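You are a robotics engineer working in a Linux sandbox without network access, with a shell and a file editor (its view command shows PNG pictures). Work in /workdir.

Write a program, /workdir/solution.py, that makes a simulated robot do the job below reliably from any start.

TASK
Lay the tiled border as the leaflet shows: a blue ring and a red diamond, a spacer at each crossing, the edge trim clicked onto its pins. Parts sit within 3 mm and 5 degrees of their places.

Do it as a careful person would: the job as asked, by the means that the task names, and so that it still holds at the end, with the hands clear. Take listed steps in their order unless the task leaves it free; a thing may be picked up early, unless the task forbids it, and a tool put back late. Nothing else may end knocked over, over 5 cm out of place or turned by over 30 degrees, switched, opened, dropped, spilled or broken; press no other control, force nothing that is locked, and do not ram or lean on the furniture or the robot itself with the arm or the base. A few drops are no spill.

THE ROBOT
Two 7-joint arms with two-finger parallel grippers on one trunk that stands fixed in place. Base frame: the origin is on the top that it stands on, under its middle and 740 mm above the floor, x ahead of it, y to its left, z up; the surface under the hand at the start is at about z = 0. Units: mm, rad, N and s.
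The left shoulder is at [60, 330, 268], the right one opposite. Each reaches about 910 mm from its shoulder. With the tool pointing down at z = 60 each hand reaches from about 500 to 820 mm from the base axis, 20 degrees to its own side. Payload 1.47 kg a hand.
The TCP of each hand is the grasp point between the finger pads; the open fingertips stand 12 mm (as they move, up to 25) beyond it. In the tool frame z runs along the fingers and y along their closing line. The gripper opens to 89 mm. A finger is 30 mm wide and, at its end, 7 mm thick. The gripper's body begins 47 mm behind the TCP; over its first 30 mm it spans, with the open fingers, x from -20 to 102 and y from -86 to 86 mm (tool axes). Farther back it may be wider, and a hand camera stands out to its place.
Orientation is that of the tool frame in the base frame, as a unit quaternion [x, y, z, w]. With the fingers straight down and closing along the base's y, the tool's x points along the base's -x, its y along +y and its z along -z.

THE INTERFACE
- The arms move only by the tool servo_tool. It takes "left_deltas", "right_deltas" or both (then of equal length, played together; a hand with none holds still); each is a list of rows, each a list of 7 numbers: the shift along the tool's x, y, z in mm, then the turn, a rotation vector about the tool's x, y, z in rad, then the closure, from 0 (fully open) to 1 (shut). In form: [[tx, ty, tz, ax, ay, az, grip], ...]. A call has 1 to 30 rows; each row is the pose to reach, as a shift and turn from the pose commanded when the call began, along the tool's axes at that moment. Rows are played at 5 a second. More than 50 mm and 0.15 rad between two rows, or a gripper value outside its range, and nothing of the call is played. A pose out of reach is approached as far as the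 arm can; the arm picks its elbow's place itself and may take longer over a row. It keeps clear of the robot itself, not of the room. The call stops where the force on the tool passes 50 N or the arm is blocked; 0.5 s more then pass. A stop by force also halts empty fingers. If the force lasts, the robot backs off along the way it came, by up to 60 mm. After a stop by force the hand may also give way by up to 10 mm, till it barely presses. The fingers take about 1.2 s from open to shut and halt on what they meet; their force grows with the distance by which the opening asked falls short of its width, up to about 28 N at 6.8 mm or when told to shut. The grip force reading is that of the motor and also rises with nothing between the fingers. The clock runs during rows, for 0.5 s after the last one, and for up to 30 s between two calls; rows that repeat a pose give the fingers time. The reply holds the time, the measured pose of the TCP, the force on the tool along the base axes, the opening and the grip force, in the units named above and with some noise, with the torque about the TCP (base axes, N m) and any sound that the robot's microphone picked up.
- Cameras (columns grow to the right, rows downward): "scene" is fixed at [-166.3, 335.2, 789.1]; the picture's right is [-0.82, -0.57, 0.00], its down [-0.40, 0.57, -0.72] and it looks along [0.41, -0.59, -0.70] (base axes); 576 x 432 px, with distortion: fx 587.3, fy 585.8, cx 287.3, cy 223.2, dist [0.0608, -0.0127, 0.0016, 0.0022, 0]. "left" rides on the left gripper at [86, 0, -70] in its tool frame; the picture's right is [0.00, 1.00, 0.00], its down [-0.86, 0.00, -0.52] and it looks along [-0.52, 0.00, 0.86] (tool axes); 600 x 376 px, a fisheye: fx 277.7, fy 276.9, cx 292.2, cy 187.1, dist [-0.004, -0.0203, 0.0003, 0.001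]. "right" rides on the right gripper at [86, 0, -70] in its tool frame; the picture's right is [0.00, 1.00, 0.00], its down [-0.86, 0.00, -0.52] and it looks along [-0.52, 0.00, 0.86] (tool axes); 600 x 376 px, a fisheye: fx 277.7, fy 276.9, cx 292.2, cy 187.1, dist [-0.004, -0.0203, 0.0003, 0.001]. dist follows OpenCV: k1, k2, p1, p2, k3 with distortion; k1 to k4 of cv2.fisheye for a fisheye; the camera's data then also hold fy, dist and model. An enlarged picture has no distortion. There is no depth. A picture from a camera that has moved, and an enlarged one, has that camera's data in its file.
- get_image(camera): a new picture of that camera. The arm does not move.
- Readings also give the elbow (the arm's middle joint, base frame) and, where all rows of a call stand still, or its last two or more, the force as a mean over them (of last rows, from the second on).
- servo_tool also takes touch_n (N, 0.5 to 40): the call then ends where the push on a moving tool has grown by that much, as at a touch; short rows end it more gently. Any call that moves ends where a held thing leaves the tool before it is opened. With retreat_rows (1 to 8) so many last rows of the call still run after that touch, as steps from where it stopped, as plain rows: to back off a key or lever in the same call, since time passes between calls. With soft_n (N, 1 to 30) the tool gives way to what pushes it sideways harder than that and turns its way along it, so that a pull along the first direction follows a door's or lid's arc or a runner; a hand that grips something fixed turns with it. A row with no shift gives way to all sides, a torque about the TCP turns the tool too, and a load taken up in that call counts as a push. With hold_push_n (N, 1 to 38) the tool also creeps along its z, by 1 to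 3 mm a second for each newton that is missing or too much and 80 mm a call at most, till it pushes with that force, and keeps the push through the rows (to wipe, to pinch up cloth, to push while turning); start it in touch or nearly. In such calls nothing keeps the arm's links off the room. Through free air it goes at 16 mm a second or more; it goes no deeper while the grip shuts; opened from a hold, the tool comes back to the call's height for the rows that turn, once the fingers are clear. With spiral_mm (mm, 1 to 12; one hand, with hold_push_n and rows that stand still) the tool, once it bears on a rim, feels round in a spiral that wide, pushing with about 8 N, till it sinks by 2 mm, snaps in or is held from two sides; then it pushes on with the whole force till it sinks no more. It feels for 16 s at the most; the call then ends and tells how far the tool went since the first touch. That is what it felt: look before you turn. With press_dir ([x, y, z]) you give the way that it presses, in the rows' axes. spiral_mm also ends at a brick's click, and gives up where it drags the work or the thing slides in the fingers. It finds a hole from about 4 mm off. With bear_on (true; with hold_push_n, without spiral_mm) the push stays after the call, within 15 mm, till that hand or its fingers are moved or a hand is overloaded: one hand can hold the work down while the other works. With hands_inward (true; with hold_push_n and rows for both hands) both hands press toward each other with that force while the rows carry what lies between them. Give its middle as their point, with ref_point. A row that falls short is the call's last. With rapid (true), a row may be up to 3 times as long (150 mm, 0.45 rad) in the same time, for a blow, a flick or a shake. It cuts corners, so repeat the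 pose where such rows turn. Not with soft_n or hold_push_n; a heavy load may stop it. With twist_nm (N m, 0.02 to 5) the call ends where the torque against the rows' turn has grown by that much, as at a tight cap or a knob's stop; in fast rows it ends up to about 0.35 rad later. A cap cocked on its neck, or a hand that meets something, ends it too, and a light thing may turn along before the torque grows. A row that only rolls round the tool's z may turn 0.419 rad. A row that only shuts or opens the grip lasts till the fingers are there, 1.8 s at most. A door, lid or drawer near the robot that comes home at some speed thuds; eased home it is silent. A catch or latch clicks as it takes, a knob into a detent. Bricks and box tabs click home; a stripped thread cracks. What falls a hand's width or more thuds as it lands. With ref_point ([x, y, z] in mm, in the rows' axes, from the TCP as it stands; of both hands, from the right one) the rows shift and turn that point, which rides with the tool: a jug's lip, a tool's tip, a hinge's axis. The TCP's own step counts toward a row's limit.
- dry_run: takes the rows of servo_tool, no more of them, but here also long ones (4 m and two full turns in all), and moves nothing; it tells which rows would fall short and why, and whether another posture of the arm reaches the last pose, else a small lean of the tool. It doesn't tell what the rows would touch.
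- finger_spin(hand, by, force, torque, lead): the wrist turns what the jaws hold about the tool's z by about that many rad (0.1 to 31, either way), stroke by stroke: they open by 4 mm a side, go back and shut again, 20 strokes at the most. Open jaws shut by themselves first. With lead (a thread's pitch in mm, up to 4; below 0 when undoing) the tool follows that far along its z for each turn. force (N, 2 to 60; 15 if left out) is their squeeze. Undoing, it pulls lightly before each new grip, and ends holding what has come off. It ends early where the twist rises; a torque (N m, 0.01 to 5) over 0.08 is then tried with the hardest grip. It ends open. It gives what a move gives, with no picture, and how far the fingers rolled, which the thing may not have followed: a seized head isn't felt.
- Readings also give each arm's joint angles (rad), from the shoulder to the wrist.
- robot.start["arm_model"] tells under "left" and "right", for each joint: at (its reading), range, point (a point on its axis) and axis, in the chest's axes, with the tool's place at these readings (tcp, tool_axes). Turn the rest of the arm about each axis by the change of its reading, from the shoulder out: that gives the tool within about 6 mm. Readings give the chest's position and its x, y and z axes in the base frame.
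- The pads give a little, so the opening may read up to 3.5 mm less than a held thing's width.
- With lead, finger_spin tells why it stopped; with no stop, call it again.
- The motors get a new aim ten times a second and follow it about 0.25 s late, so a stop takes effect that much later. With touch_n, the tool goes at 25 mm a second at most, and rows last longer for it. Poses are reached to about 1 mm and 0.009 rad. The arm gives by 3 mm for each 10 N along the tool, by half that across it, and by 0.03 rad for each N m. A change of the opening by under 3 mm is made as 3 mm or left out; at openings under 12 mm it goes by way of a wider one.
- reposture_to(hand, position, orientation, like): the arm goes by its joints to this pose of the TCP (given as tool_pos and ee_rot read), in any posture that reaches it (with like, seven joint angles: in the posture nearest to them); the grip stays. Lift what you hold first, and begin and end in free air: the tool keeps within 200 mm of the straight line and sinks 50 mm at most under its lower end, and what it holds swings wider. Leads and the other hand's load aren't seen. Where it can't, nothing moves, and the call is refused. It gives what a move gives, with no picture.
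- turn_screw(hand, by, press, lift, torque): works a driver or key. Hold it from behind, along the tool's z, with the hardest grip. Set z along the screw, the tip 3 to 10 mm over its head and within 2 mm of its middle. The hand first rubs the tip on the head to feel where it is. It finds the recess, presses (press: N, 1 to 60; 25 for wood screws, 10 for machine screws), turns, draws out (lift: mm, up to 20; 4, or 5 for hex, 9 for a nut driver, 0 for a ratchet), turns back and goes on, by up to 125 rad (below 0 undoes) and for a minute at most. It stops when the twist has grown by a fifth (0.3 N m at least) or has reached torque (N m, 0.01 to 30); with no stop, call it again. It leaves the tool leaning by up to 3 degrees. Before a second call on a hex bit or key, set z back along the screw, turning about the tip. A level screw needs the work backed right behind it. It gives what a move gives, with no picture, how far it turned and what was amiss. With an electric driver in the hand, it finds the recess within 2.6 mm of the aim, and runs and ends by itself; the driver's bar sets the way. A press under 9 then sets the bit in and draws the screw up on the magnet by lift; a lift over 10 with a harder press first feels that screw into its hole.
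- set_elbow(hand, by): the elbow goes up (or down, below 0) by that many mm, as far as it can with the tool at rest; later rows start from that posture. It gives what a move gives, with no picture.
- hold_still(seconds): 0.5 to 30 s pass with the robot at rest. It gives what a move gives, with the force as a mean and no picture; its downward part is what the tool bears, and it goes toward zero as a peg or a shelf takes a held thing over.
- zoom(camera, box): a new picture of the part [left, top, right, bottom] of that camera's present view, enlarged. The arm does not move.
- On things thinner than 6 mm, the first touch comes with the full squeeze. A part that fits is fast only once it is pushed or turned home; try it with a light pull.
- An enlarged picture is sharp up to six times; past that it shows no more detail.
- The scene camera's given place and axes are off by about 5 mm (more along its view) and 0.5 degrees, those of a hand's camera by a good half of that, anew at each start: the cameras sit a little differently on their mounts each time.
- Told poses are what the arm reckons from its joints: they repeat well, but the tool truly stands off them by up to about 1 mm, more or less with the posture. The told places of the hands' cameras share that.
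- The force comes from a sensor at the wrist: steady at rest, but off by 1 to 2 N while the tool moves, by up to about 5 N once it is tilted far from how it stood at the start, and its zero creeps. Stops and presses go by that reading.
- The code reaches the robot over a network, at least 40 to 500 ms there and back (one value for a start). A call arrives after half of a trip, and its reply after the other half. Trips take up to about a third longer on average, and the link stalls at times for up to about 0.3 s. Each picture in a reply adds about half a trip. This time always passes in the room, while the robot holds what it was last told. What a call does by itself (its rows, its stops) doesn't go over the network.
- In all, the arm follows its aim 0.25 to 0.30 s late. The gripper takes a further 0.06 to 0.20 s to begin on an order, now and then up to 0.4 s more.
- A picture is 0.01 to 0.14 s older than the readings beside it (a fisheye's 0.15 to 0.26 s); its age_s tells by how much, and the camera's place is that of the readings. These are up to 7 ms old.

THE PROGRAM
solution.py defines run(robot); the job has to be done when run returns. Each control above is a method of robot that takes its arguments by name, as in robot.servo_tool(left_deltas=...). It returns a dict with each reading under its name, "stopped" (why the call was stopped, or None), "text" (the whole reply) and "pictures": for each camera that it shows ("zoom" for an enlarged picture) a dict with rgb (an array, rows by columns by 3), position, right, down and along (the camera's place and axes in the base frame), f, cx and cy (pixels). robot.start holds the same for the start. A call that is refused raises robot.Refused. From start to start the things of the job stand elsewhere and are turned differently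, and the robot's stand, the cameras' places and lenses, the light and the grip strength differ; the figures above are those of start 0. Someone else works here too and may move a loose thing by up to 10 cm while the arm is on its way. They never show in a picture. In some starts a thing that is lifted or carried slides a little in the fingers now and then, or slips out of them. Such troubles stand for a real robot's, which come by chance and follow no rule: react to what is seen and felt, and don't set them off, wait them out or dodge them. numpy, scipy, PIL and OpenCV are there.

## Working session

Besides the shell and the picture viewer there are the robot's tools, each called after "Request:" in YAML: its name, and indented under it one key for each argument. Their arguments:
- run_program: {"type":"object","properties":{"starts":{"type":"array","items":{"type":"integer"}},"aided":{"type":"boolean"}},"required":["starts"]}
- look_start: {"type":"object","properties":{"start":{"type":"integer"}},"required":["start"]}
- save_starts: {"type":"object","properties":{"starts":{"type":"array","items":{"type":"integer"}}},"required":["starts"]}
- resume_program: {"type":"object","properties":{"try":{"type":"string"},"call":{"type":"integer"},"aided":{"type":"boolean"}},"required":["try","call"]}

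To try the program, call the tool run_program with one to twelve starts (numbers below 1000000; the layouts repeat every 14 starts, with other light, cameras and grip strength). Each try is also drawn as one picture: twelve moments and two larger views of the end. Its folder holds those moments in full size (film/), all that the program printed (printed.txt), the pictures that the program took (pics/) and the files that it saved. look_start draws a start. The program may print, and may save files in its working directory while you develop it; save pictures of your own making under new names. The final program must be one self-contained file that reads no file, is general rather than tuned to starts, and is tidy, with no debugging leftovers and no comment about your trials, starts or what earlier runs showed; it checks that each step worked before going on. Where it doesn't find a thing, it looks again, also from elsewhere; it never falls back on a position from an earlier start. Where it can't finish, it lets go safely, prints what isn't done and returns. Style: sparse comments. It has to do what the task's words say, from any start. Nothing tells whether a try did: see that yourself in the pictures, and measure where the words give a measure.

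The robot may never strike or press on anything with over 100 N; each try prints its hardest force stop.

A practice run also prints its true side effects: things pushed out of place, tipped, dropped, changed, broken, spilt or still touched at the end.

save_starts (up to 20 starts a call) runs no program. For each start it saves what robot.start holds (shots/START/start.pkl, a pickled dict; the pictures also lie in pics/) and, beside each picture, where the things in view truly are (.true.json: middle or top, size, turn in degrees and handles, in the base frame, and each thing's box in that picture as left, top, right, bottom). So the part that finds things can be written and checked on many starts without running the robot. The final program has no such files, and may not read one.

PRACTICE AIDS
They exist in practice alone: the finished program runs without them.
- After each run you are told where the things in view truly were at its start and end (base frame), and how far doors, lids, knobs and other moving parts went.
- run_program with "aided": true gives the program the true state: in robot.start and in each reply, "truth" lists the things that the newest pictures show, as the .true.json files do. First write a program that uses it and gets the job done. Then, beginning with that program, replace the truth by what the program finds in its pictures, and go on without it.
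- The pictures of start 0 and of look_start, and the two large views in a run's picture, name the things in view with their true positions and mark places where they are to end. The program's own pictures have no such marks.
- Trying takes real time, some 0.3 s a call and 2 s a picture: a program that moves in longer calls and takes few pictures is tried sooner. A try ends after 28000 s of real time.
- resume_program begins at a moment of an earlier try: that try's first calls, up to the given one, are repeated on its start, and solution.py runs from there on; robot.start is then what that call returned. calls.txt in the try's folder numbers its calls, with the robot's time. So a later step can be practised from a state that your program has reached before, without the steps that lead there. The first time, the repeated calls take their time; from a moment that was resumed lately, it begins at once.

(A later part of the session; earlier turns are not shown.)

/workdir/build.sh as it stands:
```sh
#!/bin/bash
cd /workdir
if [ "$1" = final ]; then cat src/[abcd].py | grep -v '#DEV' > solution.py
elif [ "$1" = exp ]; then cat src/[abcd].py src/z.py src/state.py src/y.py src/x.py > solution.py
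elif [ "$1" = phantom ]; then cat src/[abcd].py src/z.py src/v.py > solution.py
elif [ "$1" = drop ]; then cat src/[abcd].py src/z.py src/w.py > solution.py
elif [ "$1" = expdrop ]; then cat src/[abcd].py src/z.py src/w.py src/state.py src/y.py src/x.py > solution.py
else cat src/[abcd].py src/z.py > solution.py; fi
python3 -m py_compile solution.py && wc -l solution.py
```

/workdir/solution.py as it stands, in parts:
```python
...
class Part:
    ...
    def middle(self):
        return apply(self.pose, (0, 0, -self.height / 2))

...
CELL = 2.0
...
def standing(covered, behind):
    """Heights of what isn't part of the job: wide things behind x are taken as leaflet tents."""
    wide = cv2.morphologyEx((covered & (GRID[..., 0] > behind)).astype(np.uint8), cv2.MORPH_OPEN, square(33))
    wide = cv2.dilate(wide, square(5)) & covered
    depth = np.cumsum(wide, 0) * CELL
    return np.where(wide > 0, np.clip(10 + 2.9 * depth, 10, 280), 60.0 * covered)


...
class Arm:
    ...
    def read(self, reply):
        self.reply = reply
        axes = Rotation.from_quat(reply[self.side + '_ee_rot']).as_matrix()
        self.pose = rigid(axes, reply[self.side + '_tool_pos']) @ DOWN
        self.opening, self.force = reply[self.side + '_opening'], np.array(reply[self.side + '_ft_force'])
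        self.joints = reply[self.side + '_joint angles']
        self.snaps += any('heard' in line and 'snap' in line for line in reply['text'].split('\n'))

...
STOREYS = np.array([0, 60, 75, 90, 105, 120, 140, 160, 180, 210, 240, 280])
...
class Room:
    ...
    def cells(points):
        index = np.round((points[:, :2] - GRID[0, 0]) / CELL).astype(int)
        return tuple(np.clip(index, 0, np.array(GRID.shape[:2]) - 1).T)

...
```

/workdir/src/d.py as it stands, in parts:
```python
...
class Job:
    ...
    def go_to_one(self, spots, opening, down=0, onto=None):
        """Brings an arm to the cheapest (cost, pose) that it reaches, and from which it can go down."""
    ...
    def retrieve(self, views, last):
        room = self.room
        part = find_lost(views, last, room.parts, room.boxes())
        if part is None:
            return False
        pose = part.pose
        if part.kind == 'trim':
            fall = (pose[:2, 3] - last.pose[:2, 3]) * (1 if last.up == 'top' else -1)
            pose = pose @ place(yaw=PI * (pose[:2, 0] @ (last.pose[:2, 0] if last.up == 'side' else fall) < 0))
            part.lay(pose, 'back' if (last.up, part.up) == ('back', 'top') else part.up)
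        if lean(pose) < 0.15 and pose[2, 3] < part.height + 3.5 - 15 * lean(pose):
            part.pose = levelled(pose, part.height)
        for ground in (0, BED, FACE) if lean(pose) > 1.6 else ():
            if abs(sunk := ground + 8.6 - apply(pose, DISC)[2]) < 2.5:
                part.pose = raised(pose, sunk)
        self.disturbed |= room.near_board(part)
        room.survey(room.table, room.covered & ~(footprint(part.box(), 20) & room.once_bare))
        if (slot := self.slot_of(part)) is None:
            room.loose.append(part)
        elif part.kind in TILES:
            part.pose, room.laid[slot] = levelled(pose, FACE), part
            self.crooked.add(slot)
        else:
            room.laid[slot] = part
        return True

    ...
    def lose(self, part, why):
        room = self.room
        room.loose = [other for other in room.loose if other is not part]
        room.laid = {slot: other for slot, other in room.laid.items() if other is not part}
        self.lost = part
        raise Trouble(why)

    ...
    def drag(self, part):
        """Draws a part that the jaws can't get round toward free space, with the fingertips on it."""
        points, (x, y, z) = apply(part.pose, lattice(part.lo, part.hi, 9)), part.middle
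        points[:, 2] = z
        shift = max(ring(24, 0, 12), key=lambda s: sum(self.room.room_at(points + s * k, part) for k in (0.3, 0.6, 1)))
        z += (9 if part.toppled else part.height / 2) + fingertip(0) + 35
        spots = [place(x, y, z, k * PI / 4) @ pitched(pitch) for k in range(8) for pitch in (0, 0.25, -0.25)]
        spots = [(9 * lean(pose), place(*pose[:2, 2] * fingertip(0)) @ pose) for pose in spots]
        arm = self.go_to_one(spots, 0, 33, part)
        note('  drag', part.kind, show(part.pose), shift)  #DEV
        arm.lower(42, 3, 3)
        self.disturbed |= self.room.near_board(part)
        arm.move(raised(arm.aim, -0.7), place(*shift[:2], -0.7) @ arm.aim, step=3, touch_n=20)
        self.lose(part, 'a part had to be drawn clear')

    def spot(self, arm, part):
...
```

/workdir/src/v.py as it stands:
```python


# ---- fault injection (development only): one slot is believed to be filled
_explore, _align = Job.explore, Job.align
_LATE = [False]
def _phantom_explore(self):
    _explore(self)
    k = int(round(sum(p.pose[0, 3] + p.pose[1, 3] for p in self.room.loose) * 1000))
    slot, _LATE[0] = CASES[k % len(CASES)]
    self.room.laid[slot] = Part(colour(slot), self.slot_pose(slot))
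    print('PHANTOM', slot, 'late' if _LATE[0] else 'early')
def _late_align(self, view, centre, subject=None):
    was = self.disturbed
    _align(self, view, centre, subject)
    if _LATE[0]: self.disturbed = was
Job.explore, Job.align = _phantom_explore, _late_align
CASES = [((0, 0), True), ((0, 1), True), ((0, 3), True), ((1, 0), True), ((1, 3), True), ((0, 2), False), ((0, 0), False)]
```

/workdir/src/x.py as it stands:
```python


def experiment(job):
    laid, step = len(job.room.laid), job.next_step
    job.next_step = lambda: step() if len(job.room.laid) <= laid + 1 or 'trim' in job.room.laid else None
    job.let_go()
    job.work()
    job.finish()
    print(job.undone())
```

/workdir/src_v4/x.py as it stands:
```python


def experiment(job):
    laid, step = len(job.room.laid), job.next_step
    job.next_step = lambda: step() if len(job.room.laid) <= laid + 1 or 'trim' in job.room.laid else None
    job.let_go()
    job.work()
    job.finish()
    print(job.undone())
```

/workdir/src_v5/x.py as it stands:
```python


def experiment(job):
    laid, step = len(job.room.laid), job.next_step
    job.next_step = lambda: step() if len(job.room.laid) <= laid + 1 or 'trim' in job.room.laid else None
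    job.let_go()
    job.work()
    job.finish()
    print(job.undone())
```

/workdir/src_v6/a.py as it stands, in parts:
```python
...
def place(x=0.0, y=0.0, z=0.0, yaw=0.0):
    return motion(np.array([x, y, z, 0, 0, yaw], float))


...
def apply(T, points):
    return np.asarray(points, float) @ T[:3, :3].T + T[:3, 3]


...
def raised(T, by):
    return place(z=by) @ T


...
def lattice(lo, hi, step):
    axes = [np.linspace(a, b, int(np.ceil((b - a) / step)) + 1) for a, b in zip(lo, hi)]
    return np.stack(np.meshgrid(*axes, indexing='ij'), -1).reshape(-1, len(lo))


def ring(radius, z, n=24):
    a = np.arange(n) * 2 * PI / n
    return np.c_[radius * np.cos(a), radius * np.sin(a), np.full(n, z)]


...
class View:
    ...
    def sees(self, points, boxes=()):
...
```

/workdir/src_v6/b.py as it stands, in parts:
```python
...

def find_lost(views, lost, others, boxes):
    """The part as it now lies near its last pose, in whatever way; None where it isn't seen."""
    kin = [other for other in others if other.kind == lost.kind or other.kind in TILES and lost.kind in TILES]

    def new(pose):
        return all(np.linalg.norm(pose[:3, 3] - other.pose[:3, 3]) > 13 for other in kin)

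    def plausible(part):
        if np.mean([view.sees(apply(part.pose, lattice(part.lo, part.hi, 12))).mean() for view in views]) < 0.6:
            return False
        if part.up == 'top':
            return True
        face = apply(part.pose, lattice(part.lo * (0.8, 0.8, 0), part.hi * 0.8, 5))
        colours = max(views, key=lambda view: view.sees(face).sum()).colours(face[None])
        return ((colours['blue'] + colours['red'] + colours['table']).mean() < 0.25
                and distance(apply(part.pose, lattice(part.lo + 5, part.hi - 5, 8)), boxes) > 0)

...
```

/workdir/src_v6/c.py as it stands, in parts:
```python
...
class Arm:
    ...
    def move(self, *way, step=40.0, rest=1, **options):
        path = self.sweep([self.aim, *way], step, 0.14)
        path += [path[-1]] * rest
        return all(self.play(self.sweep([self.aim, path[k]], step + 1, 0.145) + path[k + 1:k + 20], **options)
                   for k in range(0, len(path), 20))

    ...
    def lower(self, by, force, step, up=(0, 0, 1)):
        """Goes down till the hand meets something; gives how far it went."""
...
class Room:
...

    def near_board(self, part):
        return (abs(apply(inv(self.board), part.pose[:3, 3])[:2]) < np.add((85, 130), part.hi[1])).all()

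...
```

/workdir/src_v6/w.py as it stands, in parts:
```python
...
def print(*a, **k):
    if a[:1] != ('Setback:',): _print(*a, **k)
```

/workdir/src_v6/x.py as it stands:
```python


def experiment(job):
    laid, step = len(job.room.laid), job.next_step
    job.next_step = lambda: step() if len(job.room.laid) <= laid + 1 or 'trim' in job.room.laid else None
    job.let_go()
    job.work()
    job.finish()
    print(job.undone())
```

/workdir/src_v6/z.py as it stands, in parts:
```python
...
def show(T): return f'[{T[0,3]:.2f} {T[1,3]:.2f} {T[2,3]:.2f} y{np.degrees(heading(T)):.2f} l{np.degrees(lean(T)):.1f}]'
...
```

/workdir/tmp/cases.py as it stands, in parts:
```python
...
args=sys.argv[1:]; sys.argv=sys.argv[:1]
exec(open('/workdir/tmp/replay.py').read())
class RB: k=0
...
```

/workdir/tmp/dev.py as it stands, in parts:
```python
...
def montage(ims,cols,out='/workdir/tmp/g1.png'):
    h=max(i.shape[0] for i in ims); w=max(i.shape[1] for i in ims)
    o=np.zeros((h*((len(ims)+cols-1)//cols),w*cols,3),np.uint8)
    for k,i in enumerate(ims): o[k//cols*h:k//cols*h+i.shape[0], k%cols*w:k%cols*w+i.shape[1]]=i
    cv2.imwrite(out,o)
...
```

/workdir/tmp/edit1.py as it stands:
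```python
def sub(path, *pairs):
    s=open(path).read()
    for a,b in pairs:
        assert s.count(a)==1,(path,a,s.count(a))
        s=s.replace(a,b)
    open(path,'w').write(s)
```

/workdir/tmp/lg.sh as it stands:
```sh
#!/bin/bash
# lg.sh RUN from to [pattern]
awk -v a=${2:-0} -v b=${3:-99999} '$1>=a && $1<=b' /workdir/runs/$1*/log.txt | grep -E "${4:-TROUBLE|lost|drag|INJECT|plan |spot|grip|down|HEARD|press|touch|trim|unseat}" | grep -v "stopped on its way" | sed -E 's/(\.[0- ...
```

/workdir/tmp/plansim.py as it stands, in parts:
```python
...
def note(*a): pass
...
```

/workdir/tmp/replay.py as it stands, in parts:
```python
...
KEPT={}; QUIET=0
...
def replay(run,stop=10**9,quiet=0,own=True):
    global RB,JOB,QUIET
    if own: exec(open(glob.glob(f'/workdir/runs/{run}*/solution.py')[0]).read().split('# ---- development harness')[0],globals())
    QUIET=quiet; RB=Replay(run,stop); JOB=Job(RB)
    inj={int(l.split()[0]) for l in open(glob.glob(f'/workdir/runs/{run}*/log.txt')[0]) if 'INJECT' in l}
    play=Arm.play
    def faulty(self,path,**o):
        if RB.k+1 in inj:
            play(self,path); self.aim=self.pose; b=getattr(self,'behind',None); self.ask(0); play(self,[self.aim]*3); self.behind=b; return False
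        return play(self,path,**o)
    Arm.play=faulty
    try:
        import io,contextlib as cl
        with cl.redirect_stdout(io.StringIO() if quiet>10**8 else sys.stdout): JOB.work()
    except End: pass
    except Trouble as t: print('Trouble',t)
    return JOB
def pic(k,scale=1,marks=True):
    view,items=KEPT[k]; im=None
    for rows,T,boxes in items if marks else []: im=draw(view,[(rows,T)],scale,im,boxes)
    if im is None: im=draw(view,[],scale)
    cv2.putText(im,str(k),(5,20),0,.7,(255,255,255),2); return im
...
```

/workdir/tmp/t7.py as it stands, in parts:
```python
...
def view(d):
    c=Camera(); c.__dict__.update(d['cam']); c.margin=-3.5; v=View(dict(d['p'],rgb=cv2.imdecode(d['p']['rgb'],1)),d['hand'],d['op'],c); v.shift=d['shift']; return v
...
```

```bash
cd /workdir && cat > tmp/q1.py <<'EOF'
import sys
sys.argv=sys.argv[:1]
exec(open('/workdir/tmp/replay.py').read())
src=open('/workdir/runs/046_start102/solution.py').read()
exec(src.split('# ---- development harness')[0],globals())
exec(open('/workdir/src/v.py').read().replace("slot, _LATE[0] = CASES[k % len(CASES)]","slot, _LATE[0] = (0,0),True"))
job=replay('046_start102',369,360,own=False)
room=job.room
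d=CELL*cv2.distanceTransform((~room.once_bare).astype(np.uint8),cv2.DIST_L2,5)
for p in room.loose: print(p.kind,p.up,p.middle,d[room.cells(p.middle[None])], standing(room.covered,room.board[0,3])[room.cells(p.middle[None])])
print(STOREYS)
montage([pic(k) for k in (369,) if k in KEPT]+[cv2.resize((room.once_bare*255).astype(np.uint8)[::-1,::-1,None].repeat(3,2),None,fx=1.5,fy=1.5)],2)
EOF
time python3 tmp/q1.py | tail; sed -n 1,40p tmp/cases.py
```

```text
363   lost red side 45 None 0.6
369   lost red top 72 None 0.6
369   lost red back 43 None 0.6
369   lost red side 45 [534.32 -342.63 60.36 y69.66 l18.0] 0.64
369 TROUBLE a part is out of reach 
Setback: a part is out of reach
replay ends at 369 dry_run
red top [ 443.47 -457.7     8.  ] [0.] [0.]
red side [ 534.44 -350.36   36.59] [25.97] [85.4]
[  0  60  75  90 105 120 140 160 180 210 240 280]
# cases.py [-v] [-p] pattern... : find_lost of the present source on saved cases
import sys,time
args=sys.argv[1:]; sys.argv=sys.argv[:1]
exec(open('/workdir/tmp/replay.py').read())
class RB: k=0
verbose='-v' in args; show_pics='-p' in args; args=[a for a in args if a[0]!='-']
QUIET=0 if verbose else 1
def load(f):
    c=pickle.load(open(f,'rb')); views=[]
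    for v in c['views']:
        cam=Camera(); cam.__dict__.update(v['cam'])
        view=View(dict(v['pic'],rgb=cv2.imdecode(v['pic']['rgb'],1)),v['hand'],v['opening'],cam); view.shift=v['shift']; views.append(view)
    return views,Part(*c['lost']),[Part(*p) for p in c['others']],c
def crop(view,part,centre,size=300):
    im=draw(view,[(part.edges(view,True),part.pose)] if part else [],3)
    half=(140 if (part and part.kind=='trim') else 45)
    uv=view.project(centre+ring(half,0,8))*3; lo=np.clip(uv.min(0),0,1700).astype(int); hi=np.maximum(uv.max(0).astype(int),lo+50)
    im=im[lo[1]:hi[1],lo[0]:hi[0]]
    if not im.size: return np.zeros((size,size,3),np.uint8)
    return cv2.resize(im,None,fx=size/max(im.shape),fy=size/max(im.shape),interpolation=cv2.INTER_AREA)
if args:
    ims=[]
    for f in sorted({f for a in args for f in glob.glob(f'/workdir/tmp/cases/*{a}*')}):
        views,lost,others,c=load(f); t=time.time()
        part=find_lost(views,lost,others,[(c['board'],np.array(lo,float),np.array(hi,float)) for lo,hi in BOARD_BOXES]+[p.box() for p in others]); old=c['found']
        same=part is not None and old is not None and np.linalg.norm(part.pose[:3,3]-old[:3,3])<2
        if not same or verbose: print(f[-16:-4],lost.kind,'old',None if old is None else show(old),'new',part and (part.up,show(part.pose)),f'{time.time()-t:.1f}s')
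        if show_pics:
            for v in views:
                im=crop(v,part,(part or lost).middle); cv2.putText(im,f[-11:-4],(3,12),0,.45,(255,255,255),1); ims.append(im)
    if ims: montage(ims,6)
real	0m30.130s
user	0m36.517s
sys	0m0.747s
```

```bash
cd /workdir && cat > tmp/e2.py <<'EOF'
exec(open('/workdir/tmp/edit1.py').read())
sub('/workdir/src/b.py',
('''def find_lost(views, lost, others, boxes):
    """The part as it now lies near its last pose, in whatever way; None where it isn't seen."""
''','''def find_lost(views, lost, room):
    """The part as it now lies near its last pose, in whatever way; None where it isn't seen."""
    others, boxes = room.parts, room.boxes()
'''),
('''        if np.mean([view.sees(apply(part.pose, lattice(part.lo, part.hi, 12))).mean() for view in views]) < 0.6:
            return False
''','''        seen = np.mean([view.sees(apply(part.pose, lattice(part.lo, part.hi, 12))).mean() for view in views])
        if seen < 0.6 or not room.on_open_ground(part):
            return False
'''))
sub('/workdir/src/c.py',
('''    def near_board(self, part):
''','''    def on_open_ground(self, part):
        """False for what is only a picture on a leaflet."""
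        return self.once_bare[self.cells(part.middle + ring(12, 0, 8))].any()

    def near_board(self, part):
'''))
sub('/workdir/src/d.py',
('find_lost(views, last, room.parts, room.boxes())','find_lost(views, last, room)'),
('''        arm = self.go_to_one(spots, 0, 33, part)
        note('  drag', part.kind, show(part.pose), shift)  #DEV
        arm.lower(42, 3, 3)
        self.disturbed |= self.room.near_board(part)
        arm.move(raised(arm.aim, -0.7), place(*shift[:2], -0.7) @ arm.aim, step=3, touch_n=20)
        self.lose(part, 'a part had to be drawn clear')
''','''        with contextlib.suppress(Trouble):
            arm = self.go_to_one(spots, 0, 33, part)
            note('  drag', part.kind, show(part.pose), shift)  #DEV
            arm.lower(42, 3, 3)
            self.disturbed |= self.room.near_board(part)
            arm.move(raised(arm.aim, -0.7), place(*shift[:2], -0.7) @ arm.aim, step=3, touch_n=20)
        self.lose(part, 'the jaws do not get round a part')
'''))
EOF
python3 tmp/e2.py && grep -n "def ring" -A4 src/a.py && grep -n "def middle" -B1 -A3 src/a.py && ./build.sh phantom && sed -n 1,214p src/c.py
```

```text
96:def ring(radius, z, n=24):
97-    a = np.arange(n) * 2 * PI / n
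98-    return np.c_[radius * np.cos(a), radius * np.sin(a), np.full(n, z)]
99-
100-
319-    @property
320:    def middle(self):
321-        return apply(self.pose, (0, 0, -self.height / 2))
322-
323-    @property
2061 solution.py


# ---------------------------------------------------------------- arms

DOWN = np.diag([-1.0, 1.0, -1.0, 1.0])
BASES = {'left': np.array([60.0, 330.0]), 'right': np.array([60.0, -330.0])}
PARKS = {'left': place(320, 250, 330, PI / 2), 'right': place(220, -600, 280, PI / 2)}
LOOKOUTS = {'left': [(300, -20, 250, 0.2), (300, -120, 250, PI / 2), (300, 0, 250, PI), (300, -100, 250, -PI / 2)],
            'right': [(300, -620, 250, PI / 2), (300, -400, 250, PI / 2), (320, -330, 250, PI),
                      (300, -330, 250, -PI / 2)]}


class Arm:
    def __init__(self, robot, side):
        self.robot, self.side, self.base = robot, side, BASES[side]
        self.camera, self.lens = Camera(), robot.start['pictures'][side]
        self.closure, self.shift, self.parked, self.snaps = 0.0, np.eye(4), False, 0
        self.read(robot.start)
        self.aim = self.wake = self.pose

    def read(self, reply):
        self.reply = reply
        axes = Rotation.from_quat(reply[self.side + '_ee_rot']).as_matrix()
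        self.pose = rigid(axes, reply[self.side + '_tool_pos']) @ DOWN
        self.opening, self.force = reply[self.side + '_opening'], np.array(reply[self.side + '_ft_force'])
        self.joints = reply[self.side + '_joint angles']
        self.snaps += any('heard' in line and 'snap' in line for line in reply['text'].split('\n'))

    def unfold(self, pose):
        """Radius and bearing from the arm's base, height, turn of the wrist, and the two tilts."""
        dx, dy = pose[:2, 3] - self.base
        bearing, yaw = np.arctan2(dy, dx), heading(pose)
        tilt = Rotation.from_matrix((place(yaw=-yaw) @ pose)[:3, :3]).as_rotvec()
        return np.array([np.hypot(dx, dy), bearing, pose[2, 3], (yaw - bearing + 0.1) % (2 * PI) - 0.1, *tilt[:2]])

    def fold(self, v):
        x, y = self.base + v[0] * np.array([np.cos(v[1]), np.sin(v[1])])
        return place(x, y, v[2], v[1] + v[3]) @ motion(np.array([0, 0, 0, v[4], v[5], 0]))

    def sweep(self, way, step, turn):
        """Poses along a way that swings round the base and keeps the wrist within its range."""
        path, way = [], [self.unfold(pose) for pose in way]
        for a, b in zip(way, way[1:]):
            d = b - a
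            length = np.linalg.norm([d[0], d[1] * max(a[0], b[0]), d[2]])
            n = int(max(1, np.ceil(length / step), np.ceil(np.linalg.norm([d[1] + d[3], d[4], d[5]]) / turn)))
            path += [self.fold(a + d * k / n) for k in range(1, n + 1)]
        return path

    def ease(self, pose):
        """Roughly how many mm a pose lies inside what the arm can reach."""
        wrist = pose[:2, 3] + 250 * pose[:2, 2]
        own, other = (np.linalg.norm(wrist - self.base * (1, s)) for s in (1, -1))
        turn = (heading(pose) - np.arctan2(*(wrist - self.base)[::-1])) % (2 * PI)
        return min(own - (180 if turn > PI else 192), 712 - np.hypot(own, pose[2, 3] - 25), other - 180,
                   200 * (PI - 0.35 - abs(turn - PI)))

    def rows(self, path):
        rows, last = [], np.zeros(3)
        for pose in path:
            step = inv(self.aim @ DOWN) @ pose @ DOWN
            turn = Rotation.from_matrix(step[:3, :3]).as_rotvec()
            other_way = turn * (1 - 2 * PI / max(np.linalg.norm(turn), 1e-9))
            last = min(turn, other_way, key=lambda v: np.linalg.norm(v - last))
            rows.append([*map(float, step[:3, 3]), *map(float, last), self.closure])
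        return {self.side + '_deltas': rows}

    def reaches(self, way):
        scale = 1.0
        while len(path := self.sweep([self.aim, *way], 80 * scale, 0.6 * scale)) > 30 and scale < 5:
            scale *= 1.2
        try:
            text = self.robot.dry_run(**self.rows(path))['text']
        except self.robot.Refused:
            note('dry refused', len(path))  #DEV
            return False
        if 'every row is in reach' not in text: note('dry', self.side, len(path), text[:230].replace('\n', ' '))  #DEV
        return 'every row is in reach' in text

    def play(self, path, **options):
        """Plays the rows; False where they were cut short. The wake is the pose two rows before their end."""
        reply = self.robot.servo_tool(**self.rows(path), **options)
        self.read(reply)
        reached = int(np.argmin([apart(pose, self.pose) for pose in path]))
        self.wake, self.aim, self.parked = ([self.aim] * 2 + path)[reached], path[-1], False
        miss = inv(self.aim) @ self.pose
        shift, turn = np.linalg.norm(miss[:3, 3]), lean(miss) + abs(heading(miss))
        if reply['stopped'] and 'touch_n' not in options or not reply['stopped'] and (shift > 4 or turn > .05): note('  cut', self.side, show(self.pose), 'aim', show(self.aim), reply[self.side + '_ft_force'], brief(reply))  #DEV
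        if reply['stopped'] or shift > 1.8 or turn > 0.025:
            self.aim = self.pose
        return not reply['stopped'] and shift < 12 and turn < 0.08

    def move(self, *way, step=40.0, rest=1, **options):
        path = self.sweep([self.aim, *way], step, 0.14)
        path += [path[-1]] * rest
        return all(self.play(self.sweep([self.aim, path[k]], step + 1, 0.145) + path[k + 1:k + 20], **options)
                   for k in range(0, len(path), 20))

    def go(self, *way, **options):
        done = self.move(*way, **options)
        if done and not np.allclose(self.aim, way[-1], atol=1e-3) and np.linalg.norm(self.force) < 4:
            done = self.move(way[-1])
        if not done:
            raise Trouble(f'the {self.side} arm was stopped on its way')

    def go_exactly(self, *way):
        """The motors ignore tiny steps, so the last one is made large in both shift and turn."""
        self.go(*way[:-1], raised(way[-1], 2.5) @ place(yaw=0.022), way[-1], rest=2)

    def hop_to(self, goal, slack, lift=0.0):
        """Hops till the hand's readings, not just its aim, agree with the goal, or something is in the way."""
        force = self.force
        for _ in range(4):
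            miss, turn = goal[:2, 3] - self.pose[:2, 3], wrap(heading(goal) - heading(self.pose))
            if np.linalg.norm(miss) < slack and abs(turn) < 0.007 or np.linalg.norm((self.force - force)[:2]) > 2:
                return
            turn *= abs(turn) > 0.005
            aim = place(*miss, lift) @ swivelled(self.aim, turn)
            self.go(raised(self.aim, 2.5), raised(swivelled(aim, 0.015 * np.sign(turn)), 2.5), aim, rest=2)
            lift = 0.0

    def lower(self, by, force, step, up=(0, 0, 1)):
        """Goes down till the hand meets something; gives how far it went."""
        top = self.aim
        done = self.move(place(*np.multiply(up, -by)) @ top, step=step, touch_n=force)
        went = (top[:3, 3] - self.pose[:3, 3]) @ up
        if not done:
            self.aim = place(*np.multiply(up, -went)) @ top
        return went

    def wiggle(self, depth, radius):
        """Circles twice while it pushes down."""
        low = raised(self.aim, -depth)
        self.play([place(*point) @ low for point in ring(radius, 0, 6)] * 2 + [low] * 2)

    @property
    def twisted(self):
        return abs(self.joints[2]) > 1.2

    def untwist(self):
        """The shoulder winds up over many moves, till its limits keep the elbow from rising."""
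        _, bearing, _, turn, _, _ = self.unfold(self.aim)
        sign, tool = 1 if self.side == 'right' else -1, self.aim @ DOWN
        like = [sign * bearing, -0.6, 0, self.joints[3], 0, 1.35, sign * (PI - turn)]
        was = self.joints  #DEV
        with contextlib.suppress(self.robot.Refused):
            self.read(self.robot.reposture_to(hand=self.side, position=tool[:3, 3].tolist(),
                                              orientation=Rotation.from_matrix(tool[:3, :3]).as_quat().tolist(),
                                              like=[float(angle) for angle in like]))
        note('  untwist', self.side, was, self.joints, show(self.pose), brief(self.reply))  #DEV
        self.aim = self.pose

    def keep_elbow_up(self):
        out, elbow = self.pose[:2, 3] - self.base, self.reply[self.side + '_elbow'][:2] - self.base
        if abs(out[0] * elbow[1] - out[1] * elbow[0]) > 95 * np.linalg.norm(out):
            self.read(self.robot.set_elbow(hand=self.side, by=200))
            note('  elbow', self.side, elbow + self.base, self.reply[self.side + '_elbow'])  #DEV
            self.aim = self.pose

    def ask(self, opening):
        self.closure = float(np.clip(1 - (opening + 0.3) / 88.9, 0, 1)) if opening else 1.0

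    def grip(self, opening):
        self.ask(opening)
        self.play([self.aim] * 3)

    def look(self, points=None):
        """The camera's whole view, or the part of it that holds the points, enlarged."""
        if points is None:
            name, reply = self.side, self.robot.get_image(camera=self.side)
        else:
            uv = fisheye(self.lens, apply(inv(self.pose @ DOWN @ rigid(CAMERA_AXES, CAMERA_AT)), points))
            lo, hi = np.clip(uv.min(0) - 4, 0, (540, 316)), np.clip(uv.max(0) + 4, 60, (600, 376))
            name, reply = 'zoom', self.robot.zoom(camera=self.side, box=[int(v) for v in (*lo, *hi)])
        return View(reply['pictures'][name], self.pose, self.opening, self.camera)


# ---------------------------------------------------------------- planning

BOARD_BOXES = [((-85, -130, 0), (75, 130, BED)), ((52, -113, 0), (60, 113, RAIL)),
               ((-52, 105, 0), (52, 113, RAIL)), ((-52, -113, 0), (52, -105, RAIL)),
               ((-62, 82, 0), (-56, 88, 22)), ((-62, -88, 0), (-56, -82, 22))]
STOREYS = np.array([0, 60, 75, 90, 105, 120, 140, 160, 180, 210, 240, 280])
DEPTHS = {'blue': 6.0, 'red': 6.0, 'spacer': 9.5, 'trim': 5.5}
DISC = (0, 0, -15.8)
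ROWS = (26.85, -26.9)
COLUMNS = (-79.9, -26.65, 26.65, 79.9)
CORNERS = ((0, 0), (0, 3), (1, 0), (1, 3))


@functools.lru_cache(None)
def hand_points(opening):
    half, tip = opening / 2, -fingertip(opening)
    wide = max(half + 42, 60)
    finger = np.vstack([lattice((-15, half, tip), (15, half + 7.5, tip), 3.8),
                        lattice((-16, half + 2, tip + 17), (16, half + 15, tip + 17), 7),
                        lattice((-20, half + 28, tip + 40), (20, half + 28, tip + 40), 20)])
    body = [lattice((-104, -wide, 47), (22, wide, 47), 26), lattice((-114, -wide, 77), (42, wide, 77), 32)]
    return np.vstack([finger, finger * (1, -1, 1), *body, ring(55, 150, 12), ring(55, 230, 12)])


def grips(part):
    """(cost, the hand's pose in the part's frame, whether the part can be laid or stood up with it)."""
    if part.toppled:
        disc, yaw = apply(part.pose, DISC), np.arctan2(*-part.pose[1::-1, 2])
        stances = ((0, -0.35, 3.3), (0.5, -0.45, 3.3), (0.5, -0.25, 3.3), (10, 0, 7.5), (11, 0.3, 3.3), (16, 0, 2))
        for turn, (cost, pitch, depth) in itertools.product((0, PI), stances):
            shift = max(15 - (7.8 - depth * np.cos(pitch)) / np.sin(abs(pitch)), -2) * -np.sign(pitch) if pitch else 0
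            hand = place(*disc, yaw + turn) @ pitched(pitch) @ place(shift, 0, fingertip(part.width) - depth)
            if turn == 0 or pitch >= 0:
                yield cost, inv(part.pose) @ hand, turn == 0 and (pitch < 0 or lean(part.pose) + pitch < 1.5)
        return
    if part.kind in TILES and part.up == 'side':
        for turn, pitch in itertools.product((PI, 0), (0, 0.3, -0.3)):
```

Request:
run_program:
  starts: [102,103,106]

```text
start 102: the program ran to its end; ended at 913 s after 520 calls; force stops 0; side effects: none; picture: runs/047_start102/film.png
truly, at the start (base frame, mm): blue cement tile middle [429.0, -94.0, 8.0], turned 18.0 degrees; blue cement tile middle [413.0, -586.0, 8.0], turned -76.0 degrees; blue cement tile middle [368.0, -16.0, 8.0], turned 89.0 degrees; blue cement tile middle [238.0, -504.0, 8.0], turned -165.0 degrees; red cement tile middle [443.0, -458.0, 8.0], turned 90.0 degrees; red cement tile middle [333.0, -97.0, 8.0], turned -169.0 degrees; red cement tile middle [337.0, -498.0, 8.0], turned -27.0 degrees; red cement tile middle [579.0, -60.0, 8.0], turned -93.0 degrees; green cross spacer middle [262.0, -119.0, 13.0], turned -68.0 degrees; green cross spacer middle [184.0, -106.0, 13.0], turned -54.0 degrees; green cross spacer middle [155.0, -6.0, 13.0], turned -50.0 degrees; front edge trim middle [178.0, -249.0, 8.0], turned -80.0 degrees; leaflet middle [601.0, -320.0, 133.0], turned -95.0 degrees; red handwheel middle [410.0, 180.0, 11.0], turned -90.0 degrees; chrome cover dome middle [325.0, 140.0, 12.0], turned -90.0 degrees; brass bonnet middle [240.0, 155.0, 29.0], turned -90.0 degrees
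truly, at the end (base frame, mm): blue cement tile middle [382.0, -253.0, 20.0], turned 90.0 degrees; blue cement tile middle [328.0, -253.0, 20.0], turned 0.0 degrees; blue cement tile middle [382.0, -200.0, 20.0], turned -180.0 degrees; blue cement tile middle [329.0, -200.0, 20.0], turned -90.0 degrees; red cement tile middle [328.0, -307.0, 20.0], turned -90.0 degrees; red cement tile middle [382.0, -307.0, 20.0], turned -180.0 degrees; red cement tile middle [382.0, -360.0, 20.0], turned 90.0 degrees; red cement tile middle [328.0, -360.0, 20.0], turned 0.0 degrees; green cross spacer middle [356.0, -227.0, 32.0], turned -90.0 degrees; green cross spacer middle [355.0, -280.0, 32.0], turned -90.0 degrees; green cross spacer middle [356.0, -334.0, 32.0], turned -90.0 degrees; front edge trim middle [296.0, -280.0, 20.0], turned -90.0 degrees; blue index button middle [320.0, 225.0, 7.0], turned -90.0 degrees; chrome cover dome middle [325.0, 140.0, 12.0], turned -90.0 degrees; brass bonnet middle [240.0, 155.0, 29.0], turned -90.0 degrees; red handwheel middle [410.0, 180.0, 11.0], turned -90.0 degrees
PHANTOM (0, 2) early
Setback: a blue part has left its place
Setback: a part is not where it was
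Setback: a part is not where it was
Setback: a part is not where it was
Setback: a part is not where it was
Setback: a part is out of reach
Setback: the jaws do not get round a part
The border is laid.

start 103: the program ran to its end; ended at 718 s after 522 calls; force stops 0; side effects: none; picture: runs/047_start103/film.png
truly, at the start (base frame, mm): blue cement tile middle [379.0, -25.0, 8.0], turned -8.0 degrees; blue cement tile middle [227.0, -496.0, 8.0], turned -103.0 degrees; blue cement tile middle [289.0, 92.0, 8.0], turned 70.0 degrees; blue cement tile middle [176.0, -417.0, 8.0], turned 164.0 degrees; red cement tile middle [380.0, -421.0, 8.0], turned 88.0 degrees; red cement tile middle [278.0, -26.0, 8.0], turned 164.0 degrees; red cement tile middle [282.0, -409.0, 8.0], turned -14.0 degrees; red cement tile middle [396.0, 49.0, 8.0], turned -91.0 degrees; green cross spacer middle [192.0, -96.0, 13.0], turned -101.0 degrees; green cross spacer middle [137.0, -52.0, 13.0], turned -69.0 degrees; green cross spacer middle [109.0, 23.0, 13.0], turned -92.0 degrees; front edge trim middle [180.0, -258.0, 8.0], turned -95.0 degrees; leaflet middle [560.0, -195.0, 133.0], turned -93.0 degrees; red handwheel middle [360.0, 230.0, 11.0], turned -90.0 degrees; chrome cover dome middle [275.0, 190.0, 12.0], turned -90.0 degrees
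truly, at the end (base frame, mm): blue cement tile middle [332.0, -150.0, 20.0], turned 180.0 degrees; blue cement tile middle [279.0, -150.0, 20.0], turned -90.0 degrees; blue cement tile middle [332.0, -203.0, 20.0], turned 90.0 degrees; blue cement tile middle [279.0, -203.0, 20.0], turned 0.0 degrees; red cement tile middle [279.0, -310.0, 20.0], turned 0.0 degrees; red cement tile middle [332.0, -310.0, 20.0], turned 90.0 degrees; red cement tile middle [332.0, -257.0, 20.0], turned -180.0 degrees; red cement tile middle [278.0, -257.0, 20.0], turned -90.0 degrees; green cross spacer middle [306.0, -177.0, 32.0], turned -90.0 degrees; green cross spacer middle [306.0, -230.0, 32.0], turned -90.0 degrees; green cross spacer middle [305.0, -284.0, 32.0], turned -90.0 degrees; front edge trim middle [246.0, -230.0, 20.0], turned -90.0 degrees; red handwheel middle [360.0, 230.0, 11.0], turned -90.0 degrees; chrome cover dome middle [275.0, 190.0, 12.0], turned -90.0 degrees; brass bonnet middle [190.0, 205.0, 29.0], turned -90.0 degrees; leaflet middle [564.0, 475.0, 133.0], turned -90.0 degrees
PHANTOM (0, 2) early
Setback: a blue part has left its place
Setback: the right arm was stopped on its way
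Setback: the right arm was stopped on its way
Setback: the grip missed
The border is laid.

start 106: the program ran to its end; ended at 915 s after 546 calls; force stops 0; side effects: none; picture: runs/047_start106/film.png
truly, at the start (base frame, mm): blue cement tile middle [429.0, -91.0, 8.0], turned -1.0 degrees; blue cement tile middle [458.0, -573.0, 8.0], turned -101.0 degrees; blue cement tile middle [336.0, 17.0, 8.0], turned 87.0 degrees; blue cement tile middle [275.0, -525.0, 8.0], turned 173.0 degrees; red cement tile middle [457.0, -473.0, 8.0], turned 90.0 degrees; red cement tile middle [337.0, -54.0, 8.0], turned -174.0 degrees; red cement tile middle [386.0, -516.0, 8.0], turned 5.0 degrees; red cement tile middle [496.0, -13.0, 8.0], turned -51.0 degrees; green cross spacer middle [236.0, -147.0, 13.0], turned -72.0 degrees; green cross spacer middle [334.0, -112.0, 13.0], turned -52.0 degrees; green cross spacer middle [235.0, -102.0, 13.0], turned -66.0 degrees; front edge trim middle [216.0, -349.0, 8.0], turned -73.0 degrees; leaflet middle [606.0, -275.0, 133.0], turned -90.0 degrees; red handwheel middle [410.0, 180.0, 11.0], turned -90.0 degrees; chrome cover dome middle [325.0, 140.0, 12.0], turned -90.0 degrees; brass bonnet middle [240.0, 155.0, 29.0], turned -90.0 degrees
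truly, at the end (base frame, mm): blue cement tile middle [329.0, -254.0, 20.0], turned 0.0 degrees; blue cement tile middle [329.0, -200.0, 20.0], turned -90.0 degrees; blue cement tile middle [382.0, -254.0, 20.0], turned 90.0 degrees; blue cement tile middle [382.0, -200.0, 20.0], turned -180.0 degrees; red cement tile middle [330.0, -307.0, 20.0], turned -90.0 degrees; red cement tile middle [382.0, -360.0, 20.0], turned 90.0 degrees; red cement tile middle [382.0, -307.0, 20.0], turned -180.0 degrees; red cement tile middle [329.0, -360.0, 20.0], turned 0.0 degrees; green cross spacer middle [356.0, -334.0, 32.0], turned -90.0 degrees; green cross spacer middle [356.0, -227.0, 32.0], turned 0.0 degrees; green cross spacer middle [356.0, -281.0, 32.0], turned -90.0 degrees; front edge trim middle [296.0, -280.0, 20.0], turned -90.0 degrees; blue index button middle [320.0, 225.0, 7.0], turned -90.0 degrees; chrome cover dome middle [325.0, 140.0, 12.0], turned -90.0 degrees; brass bonnet middle [240.0, 155.0, 29.0], turned -90.0 degrees; red handwheel middle [410.0, 180.0, 11.0], turned -90.0 degrees
PHANTOM (0, 1) late
Setback: the right arm was stopped on its way
Setback: a red part has left its place
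Setback: the grip missed
Setback: the right arm was stopped on its way
Setback: the right arm was stopped on its way
The border is laid.
```

```bash
cd /workdir && tmp/lg.sh 047_start102 0 9999 "TROUBLE|lost|drag|plan |spot|stock|newly" | head -80
```

```text
 31 stock b(369,-15) r(337,-497) b(239,-503) r(333,-95) r(444,-457) b(429,-93) b(414,-586) r(579,-59) s(158,-6) s(185,-104) s(263,-118) t(179,-248)
 33 plan right blue [369.1 -14.7 16.0 y89.4 l0.0] pick [369.1 -14.7 33.1 y179.4 l0.0] -> (0, 3) [381.8 -199.0 28.0 y179.8 l0.0]
 36 spot blue [367.6 -14.5 16.0 y89.3 l0.0] 0.9 moved 1.5
 57 TROUBLE a blue part has left its place 
 63 lost blue top 36 None 0.6
 63 lost blue back 45 None 0.6
 63 lost blue side 46 [233.9 -305.5 51.5 y12.2 l7.2] 0.7
 73 plan right blue [233.9 -305.5 50.0 y12.2 l0.0] pick [240.6 -304.0 58.1 y-167.7 l17.2] -> None [219.4 -62.5 34.5 y12.2 l57.3]
 77 spot blue [231.4 -305.9 50.0 y9.6 l0.0] 0.3 moved 2.5
 77 TROUBLE a part is not where it was 
 83 lost blue top 17 None 0.6
 83 lost blue side 1 None 0.6
 83 lost blue back 42 None 0.6
 83 lost blue side 44 None 0.6
 90 lost blue top 27 [249.2 -485.5 38.4 y-167.0 l7.7] 0.6
 90 lost blue side 1 [249.2 -485.5 38.4 y-167.0 l7.7] 0.6
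 90 lost blue back 43 [249.2 -485.5 38.4 y-167.0 l7.7] 0.6
 90 lost blue side 46 [249.2 -485.5 38.4 y-167.0 l7.7] 0.6
 92 plan right blue [249.2 -485.5 38.4 y-167.0 l7.7] pick [247.6 -487.1 55.4 y-167.0 l7.7] -> None [150.0 -500.9 16.0 y-167.0 l0.0]
 95 spot blue [247.0 -486.3 39.1 y-166.8 l6.3] 0.1 moved 2.4
 95 TROUBLE a part is not where it was 
101 lost blue top 23 [401.9 -584.5 25.8 y-73.9 l3.9] 0.6
101 lost blue back 45 [401.9 -584.5 25.8 y-73.9 l3.9] 0.6
101 lost blue side 45 [401.9 -584.5 25.8 y-73.9 l3.9] 0.6
103 plan right blue [401.9 -584.5 25.8 y-73.9 l3.9] pick [402.9 -585.1 42.9 y16.0 l3.9] -> None [300.0 -560.0 16.0 y-22.4 l0.0]
106 spot blue [403.4 -586.0 26.0 y-75.3 l3.0] 0.2 moved 2.1
106 TROUBLE a part is not where it was 
112 lost blue top 22 [247.5 -508.3 24.3 y-166.1 l3.1] 0.7
112 lost blue back 45 [247.5 -508.3 24.3 y-166.1 l3.1] 0.7
112 lost blue side 47 [247.5 -508.3 24.3 y-166.1 l3.1] 0.7
114 plan right blue [247.5 -508.3 24.3 y-166.1 l3.1] pick [246.7 -507.8 41.4 y-166.1 l3.1] -> None [180.0 -560.0 16.0 y-166.1 l0.0]
117 spot blue [248.3 -508.0 24.1 y-164.8 l3.3] 0.1 moved 0.8
117 TROUBLE a part is not where it was 
123 lost blue top 24 None 0.6
123 lost blue back 45 None 0.6
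123 lost blue side 46 [230.3 -375.5 74.3 y8.5 l27.6] 0.7
123 TROUBLE a part is out of reach 
142 stock b(230,-376) r(335,-97) b(430,-93) b(413,-586) r(443,-458) b(239,-504) r(337,-499) r(581,-61) s(158,-6) s(185,-105) s(262,-118) t(179,-248)
142 newly covered
146 drag blue [230.3 -375.5 74.3 y8.5 l27.6] [ 0. 24. 0.]
148 TROUBLE the jaws do not get round a part 
156 lost blue top 17 None 0.6
156 lost blue side 1 None 0.6
156 lost blue back 43 None 0.6
156 lost blue side 45 None 0.6
163 lost blue top 15 None 0.6
163 lost blue side 1 None 0.6
163 lost blue back 43 None 0.6
163 lost blue side 44 None 0.6
182 stock r(337,-498) r(333,-95) b(239,-503) b(429,-93) r(444,-458) b(413,-586) r(579,-59) s(157,-6) s(185,-105) s(263,-118) t(179,-248)
182 newly covered
184 plan left blue [428.5 -93.2 16.0 y17.4 l0.0] pick [428.5 -93.2 33.1 y17.4 l0.0] -> (0, 2) [381.6 -252.2 28.0 y89.8 l0.0]
188 spot blue [429.2 -93.9 16.0 y17.2 l0.0] 1.0 moved 0.9
217 plan right red [336.8 -498.0 16.0 y-27.4 l0.0] pick [336.8 -498.0 33.1 y62.5 l0.0] -> (0, 0) [381.4 -358.8 28.0 y89.8 l0.0]
220 spot red [336.1 -497.2 16.0 y-27.4 l0.0] 0.9 moved 1.0
240 plan right red [333.2 -95.4 16.0 y-168.6 l0.0] pick [333.2 -95.4 33.1 y-78.6 l0.0] -> (0, 1) [381.5 -305.5 28.0 y179.8 l0.0]
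243 spot red [332.8 -95.8 16.0 y-168.8 l0.0] 0.9 moved 0.5
259 plan right blue [238.5 -503.2 16.0 y-165.5 l0.0] pick [238.5 -503.2 33.1 y104.4 l0.0] -> (1, 3) [328.0 -198.9 28.0 y-90.1 l0.0]
263 spot blue [238.1 -502.4 16.0 y-165.5 l0.0] 1.0 moved 0.8
279 plan right red [579.0 -59.3 16.0 y-92.8 l0.0] pick [579.2 -54.7 28.6 y-92.8 l11.5] -> None [450.0 -58.1 16.0 y-92.8 l0.0]
282 spot red [578.8 -59.1 16.0 y-93.2 l0.0] 1.0 moved 0.3
295 plan right red [450.0 -58.1 16.0 y-92.8 l0.0] pick [450.0 -58.1 33.1 y87.1 l0.0] -> (1, 0) [327.6 -358.6 28.0 y-0.1 l0.0]
299 spot red [449.5 -56.3 16.0 y-93.0 l0.0] 0.9 moved 1.8
315 plan right blue [413.3 -586.2 16.0 y-76.0 l0.0] pick [413.3 -586.2 33.1 y13.9 l0.0] -> (1, 2) [318.4 -252.2 28.0 y-0.1 l0.0]
319 spot blue [412.8 -585.0 16.0 y-76.0 l0.0] 1.0 moved 1.3
340 plan right red [443.5 -458.0 16.0 y89.4 l0.0] pick [433.0 -457.9 30.4 y179.4 l26.9] -> None [390.0 -471.4 16.0 y89.4 l0.0]
343 spot red [442.8 -456.5 16.0 y89.4 l0.0] 0.9 moved 1.6
355 plan right red [390.0 -471.4 16.0 y89.4 l0.0] pick [390.0 -471.4 33.1 y89.4 l0.0] -> (1, 1) [318.2 -305.5 28.0 y-90.1 l0.0]
358 spot red [391.2 -470.3 16.0 y89.5 l0.0] 0.8 moved 1.6
385 plan right spacer [156.7 -5.7 25.5 y0.0 l0.0] pick [161.6 -0.7 40.9 y45.0 l0.0] -> 0 [354.6 -332.1 44.5 y-0.1 l0.0]
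389 spot spacer [154.9 -4.7 25.5 y39.5 l0.0] 1.0 moved 2.0
391 plan right spacer [154.9 -4.7 25.5 y39.5 l0.0] pick [147.9 -4.1 40.9 y174.5 l0.0] -> 0 [354.6 -332.1 44.5 y-0.1 l0.0]
395 spot spacer [154.6 -5.0 25.5 y39.8 l0.0] 0.9 moved 0.3
421 plan right spacer [185.3 -104.7 25.5 y0.0 l0.0] pick [180.3 -99.7 40.9 y135.0 l0.0] -> 1 [354.7 -278.9 44.5 y-0.1 l0.0]
425 spot spacer [183.1 -103.9 25.5 y35.7 l0.0] 1.0 moved 2.2
427 plan right spacer [183.1 -103.9 25.5 y35.7 l0.0] pick [176.2 -102.8 40.9 y170.7 l0.0] -> 1 [354.7 -278.9 44.5 y-0.1 l0.0]
430 spot spacer [183.0 -104.3 25.5 y35.7 l0.0] 1.0 moved 0.4
445 plan right spacer [262.9 -118.1 25.5 y0.0 l0.0] pick [257.9 -113.1 40.9 y135.0 l0.0] -> 2 [354.8 -225.5 44.5 y-0.1 l0.0]
448 spot spacer [261.3 -117.7 25.5 y22.1 l0.0] 0.9 moved 1.6
450 plan right spacer [261.3 -117.7 25.5 y22.1 l0.0] pick [254.9 -115.0 40.9 y157.1 l0.0] -> 2 [354.8 -225.5 44.5 y-0.1 l0.0]
```

```bash
cd /workdir && ./build.sh drop && cat tmp/ev.sh
```

```text
2075 solution.py
#!/bin/bash
# ev.sh RUN [from call] [to call]
awk -v a=${2:-0} -v b=${3:-99999} '$1>=a && $1<=b' /workdir/runs/$1*/log.txt | grep -E "TROUBLE|END|Error|REFUSED|lost|stock|INJECT|plan .*None|held thing|spot .* 0\.[0-5]" | grep -v "stopped on its way" | sed -E 's/(\.[0-9])[0-9]/\1/g; s/stopped in row.*//; s/ +/ /g' | cut -c1-170
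```

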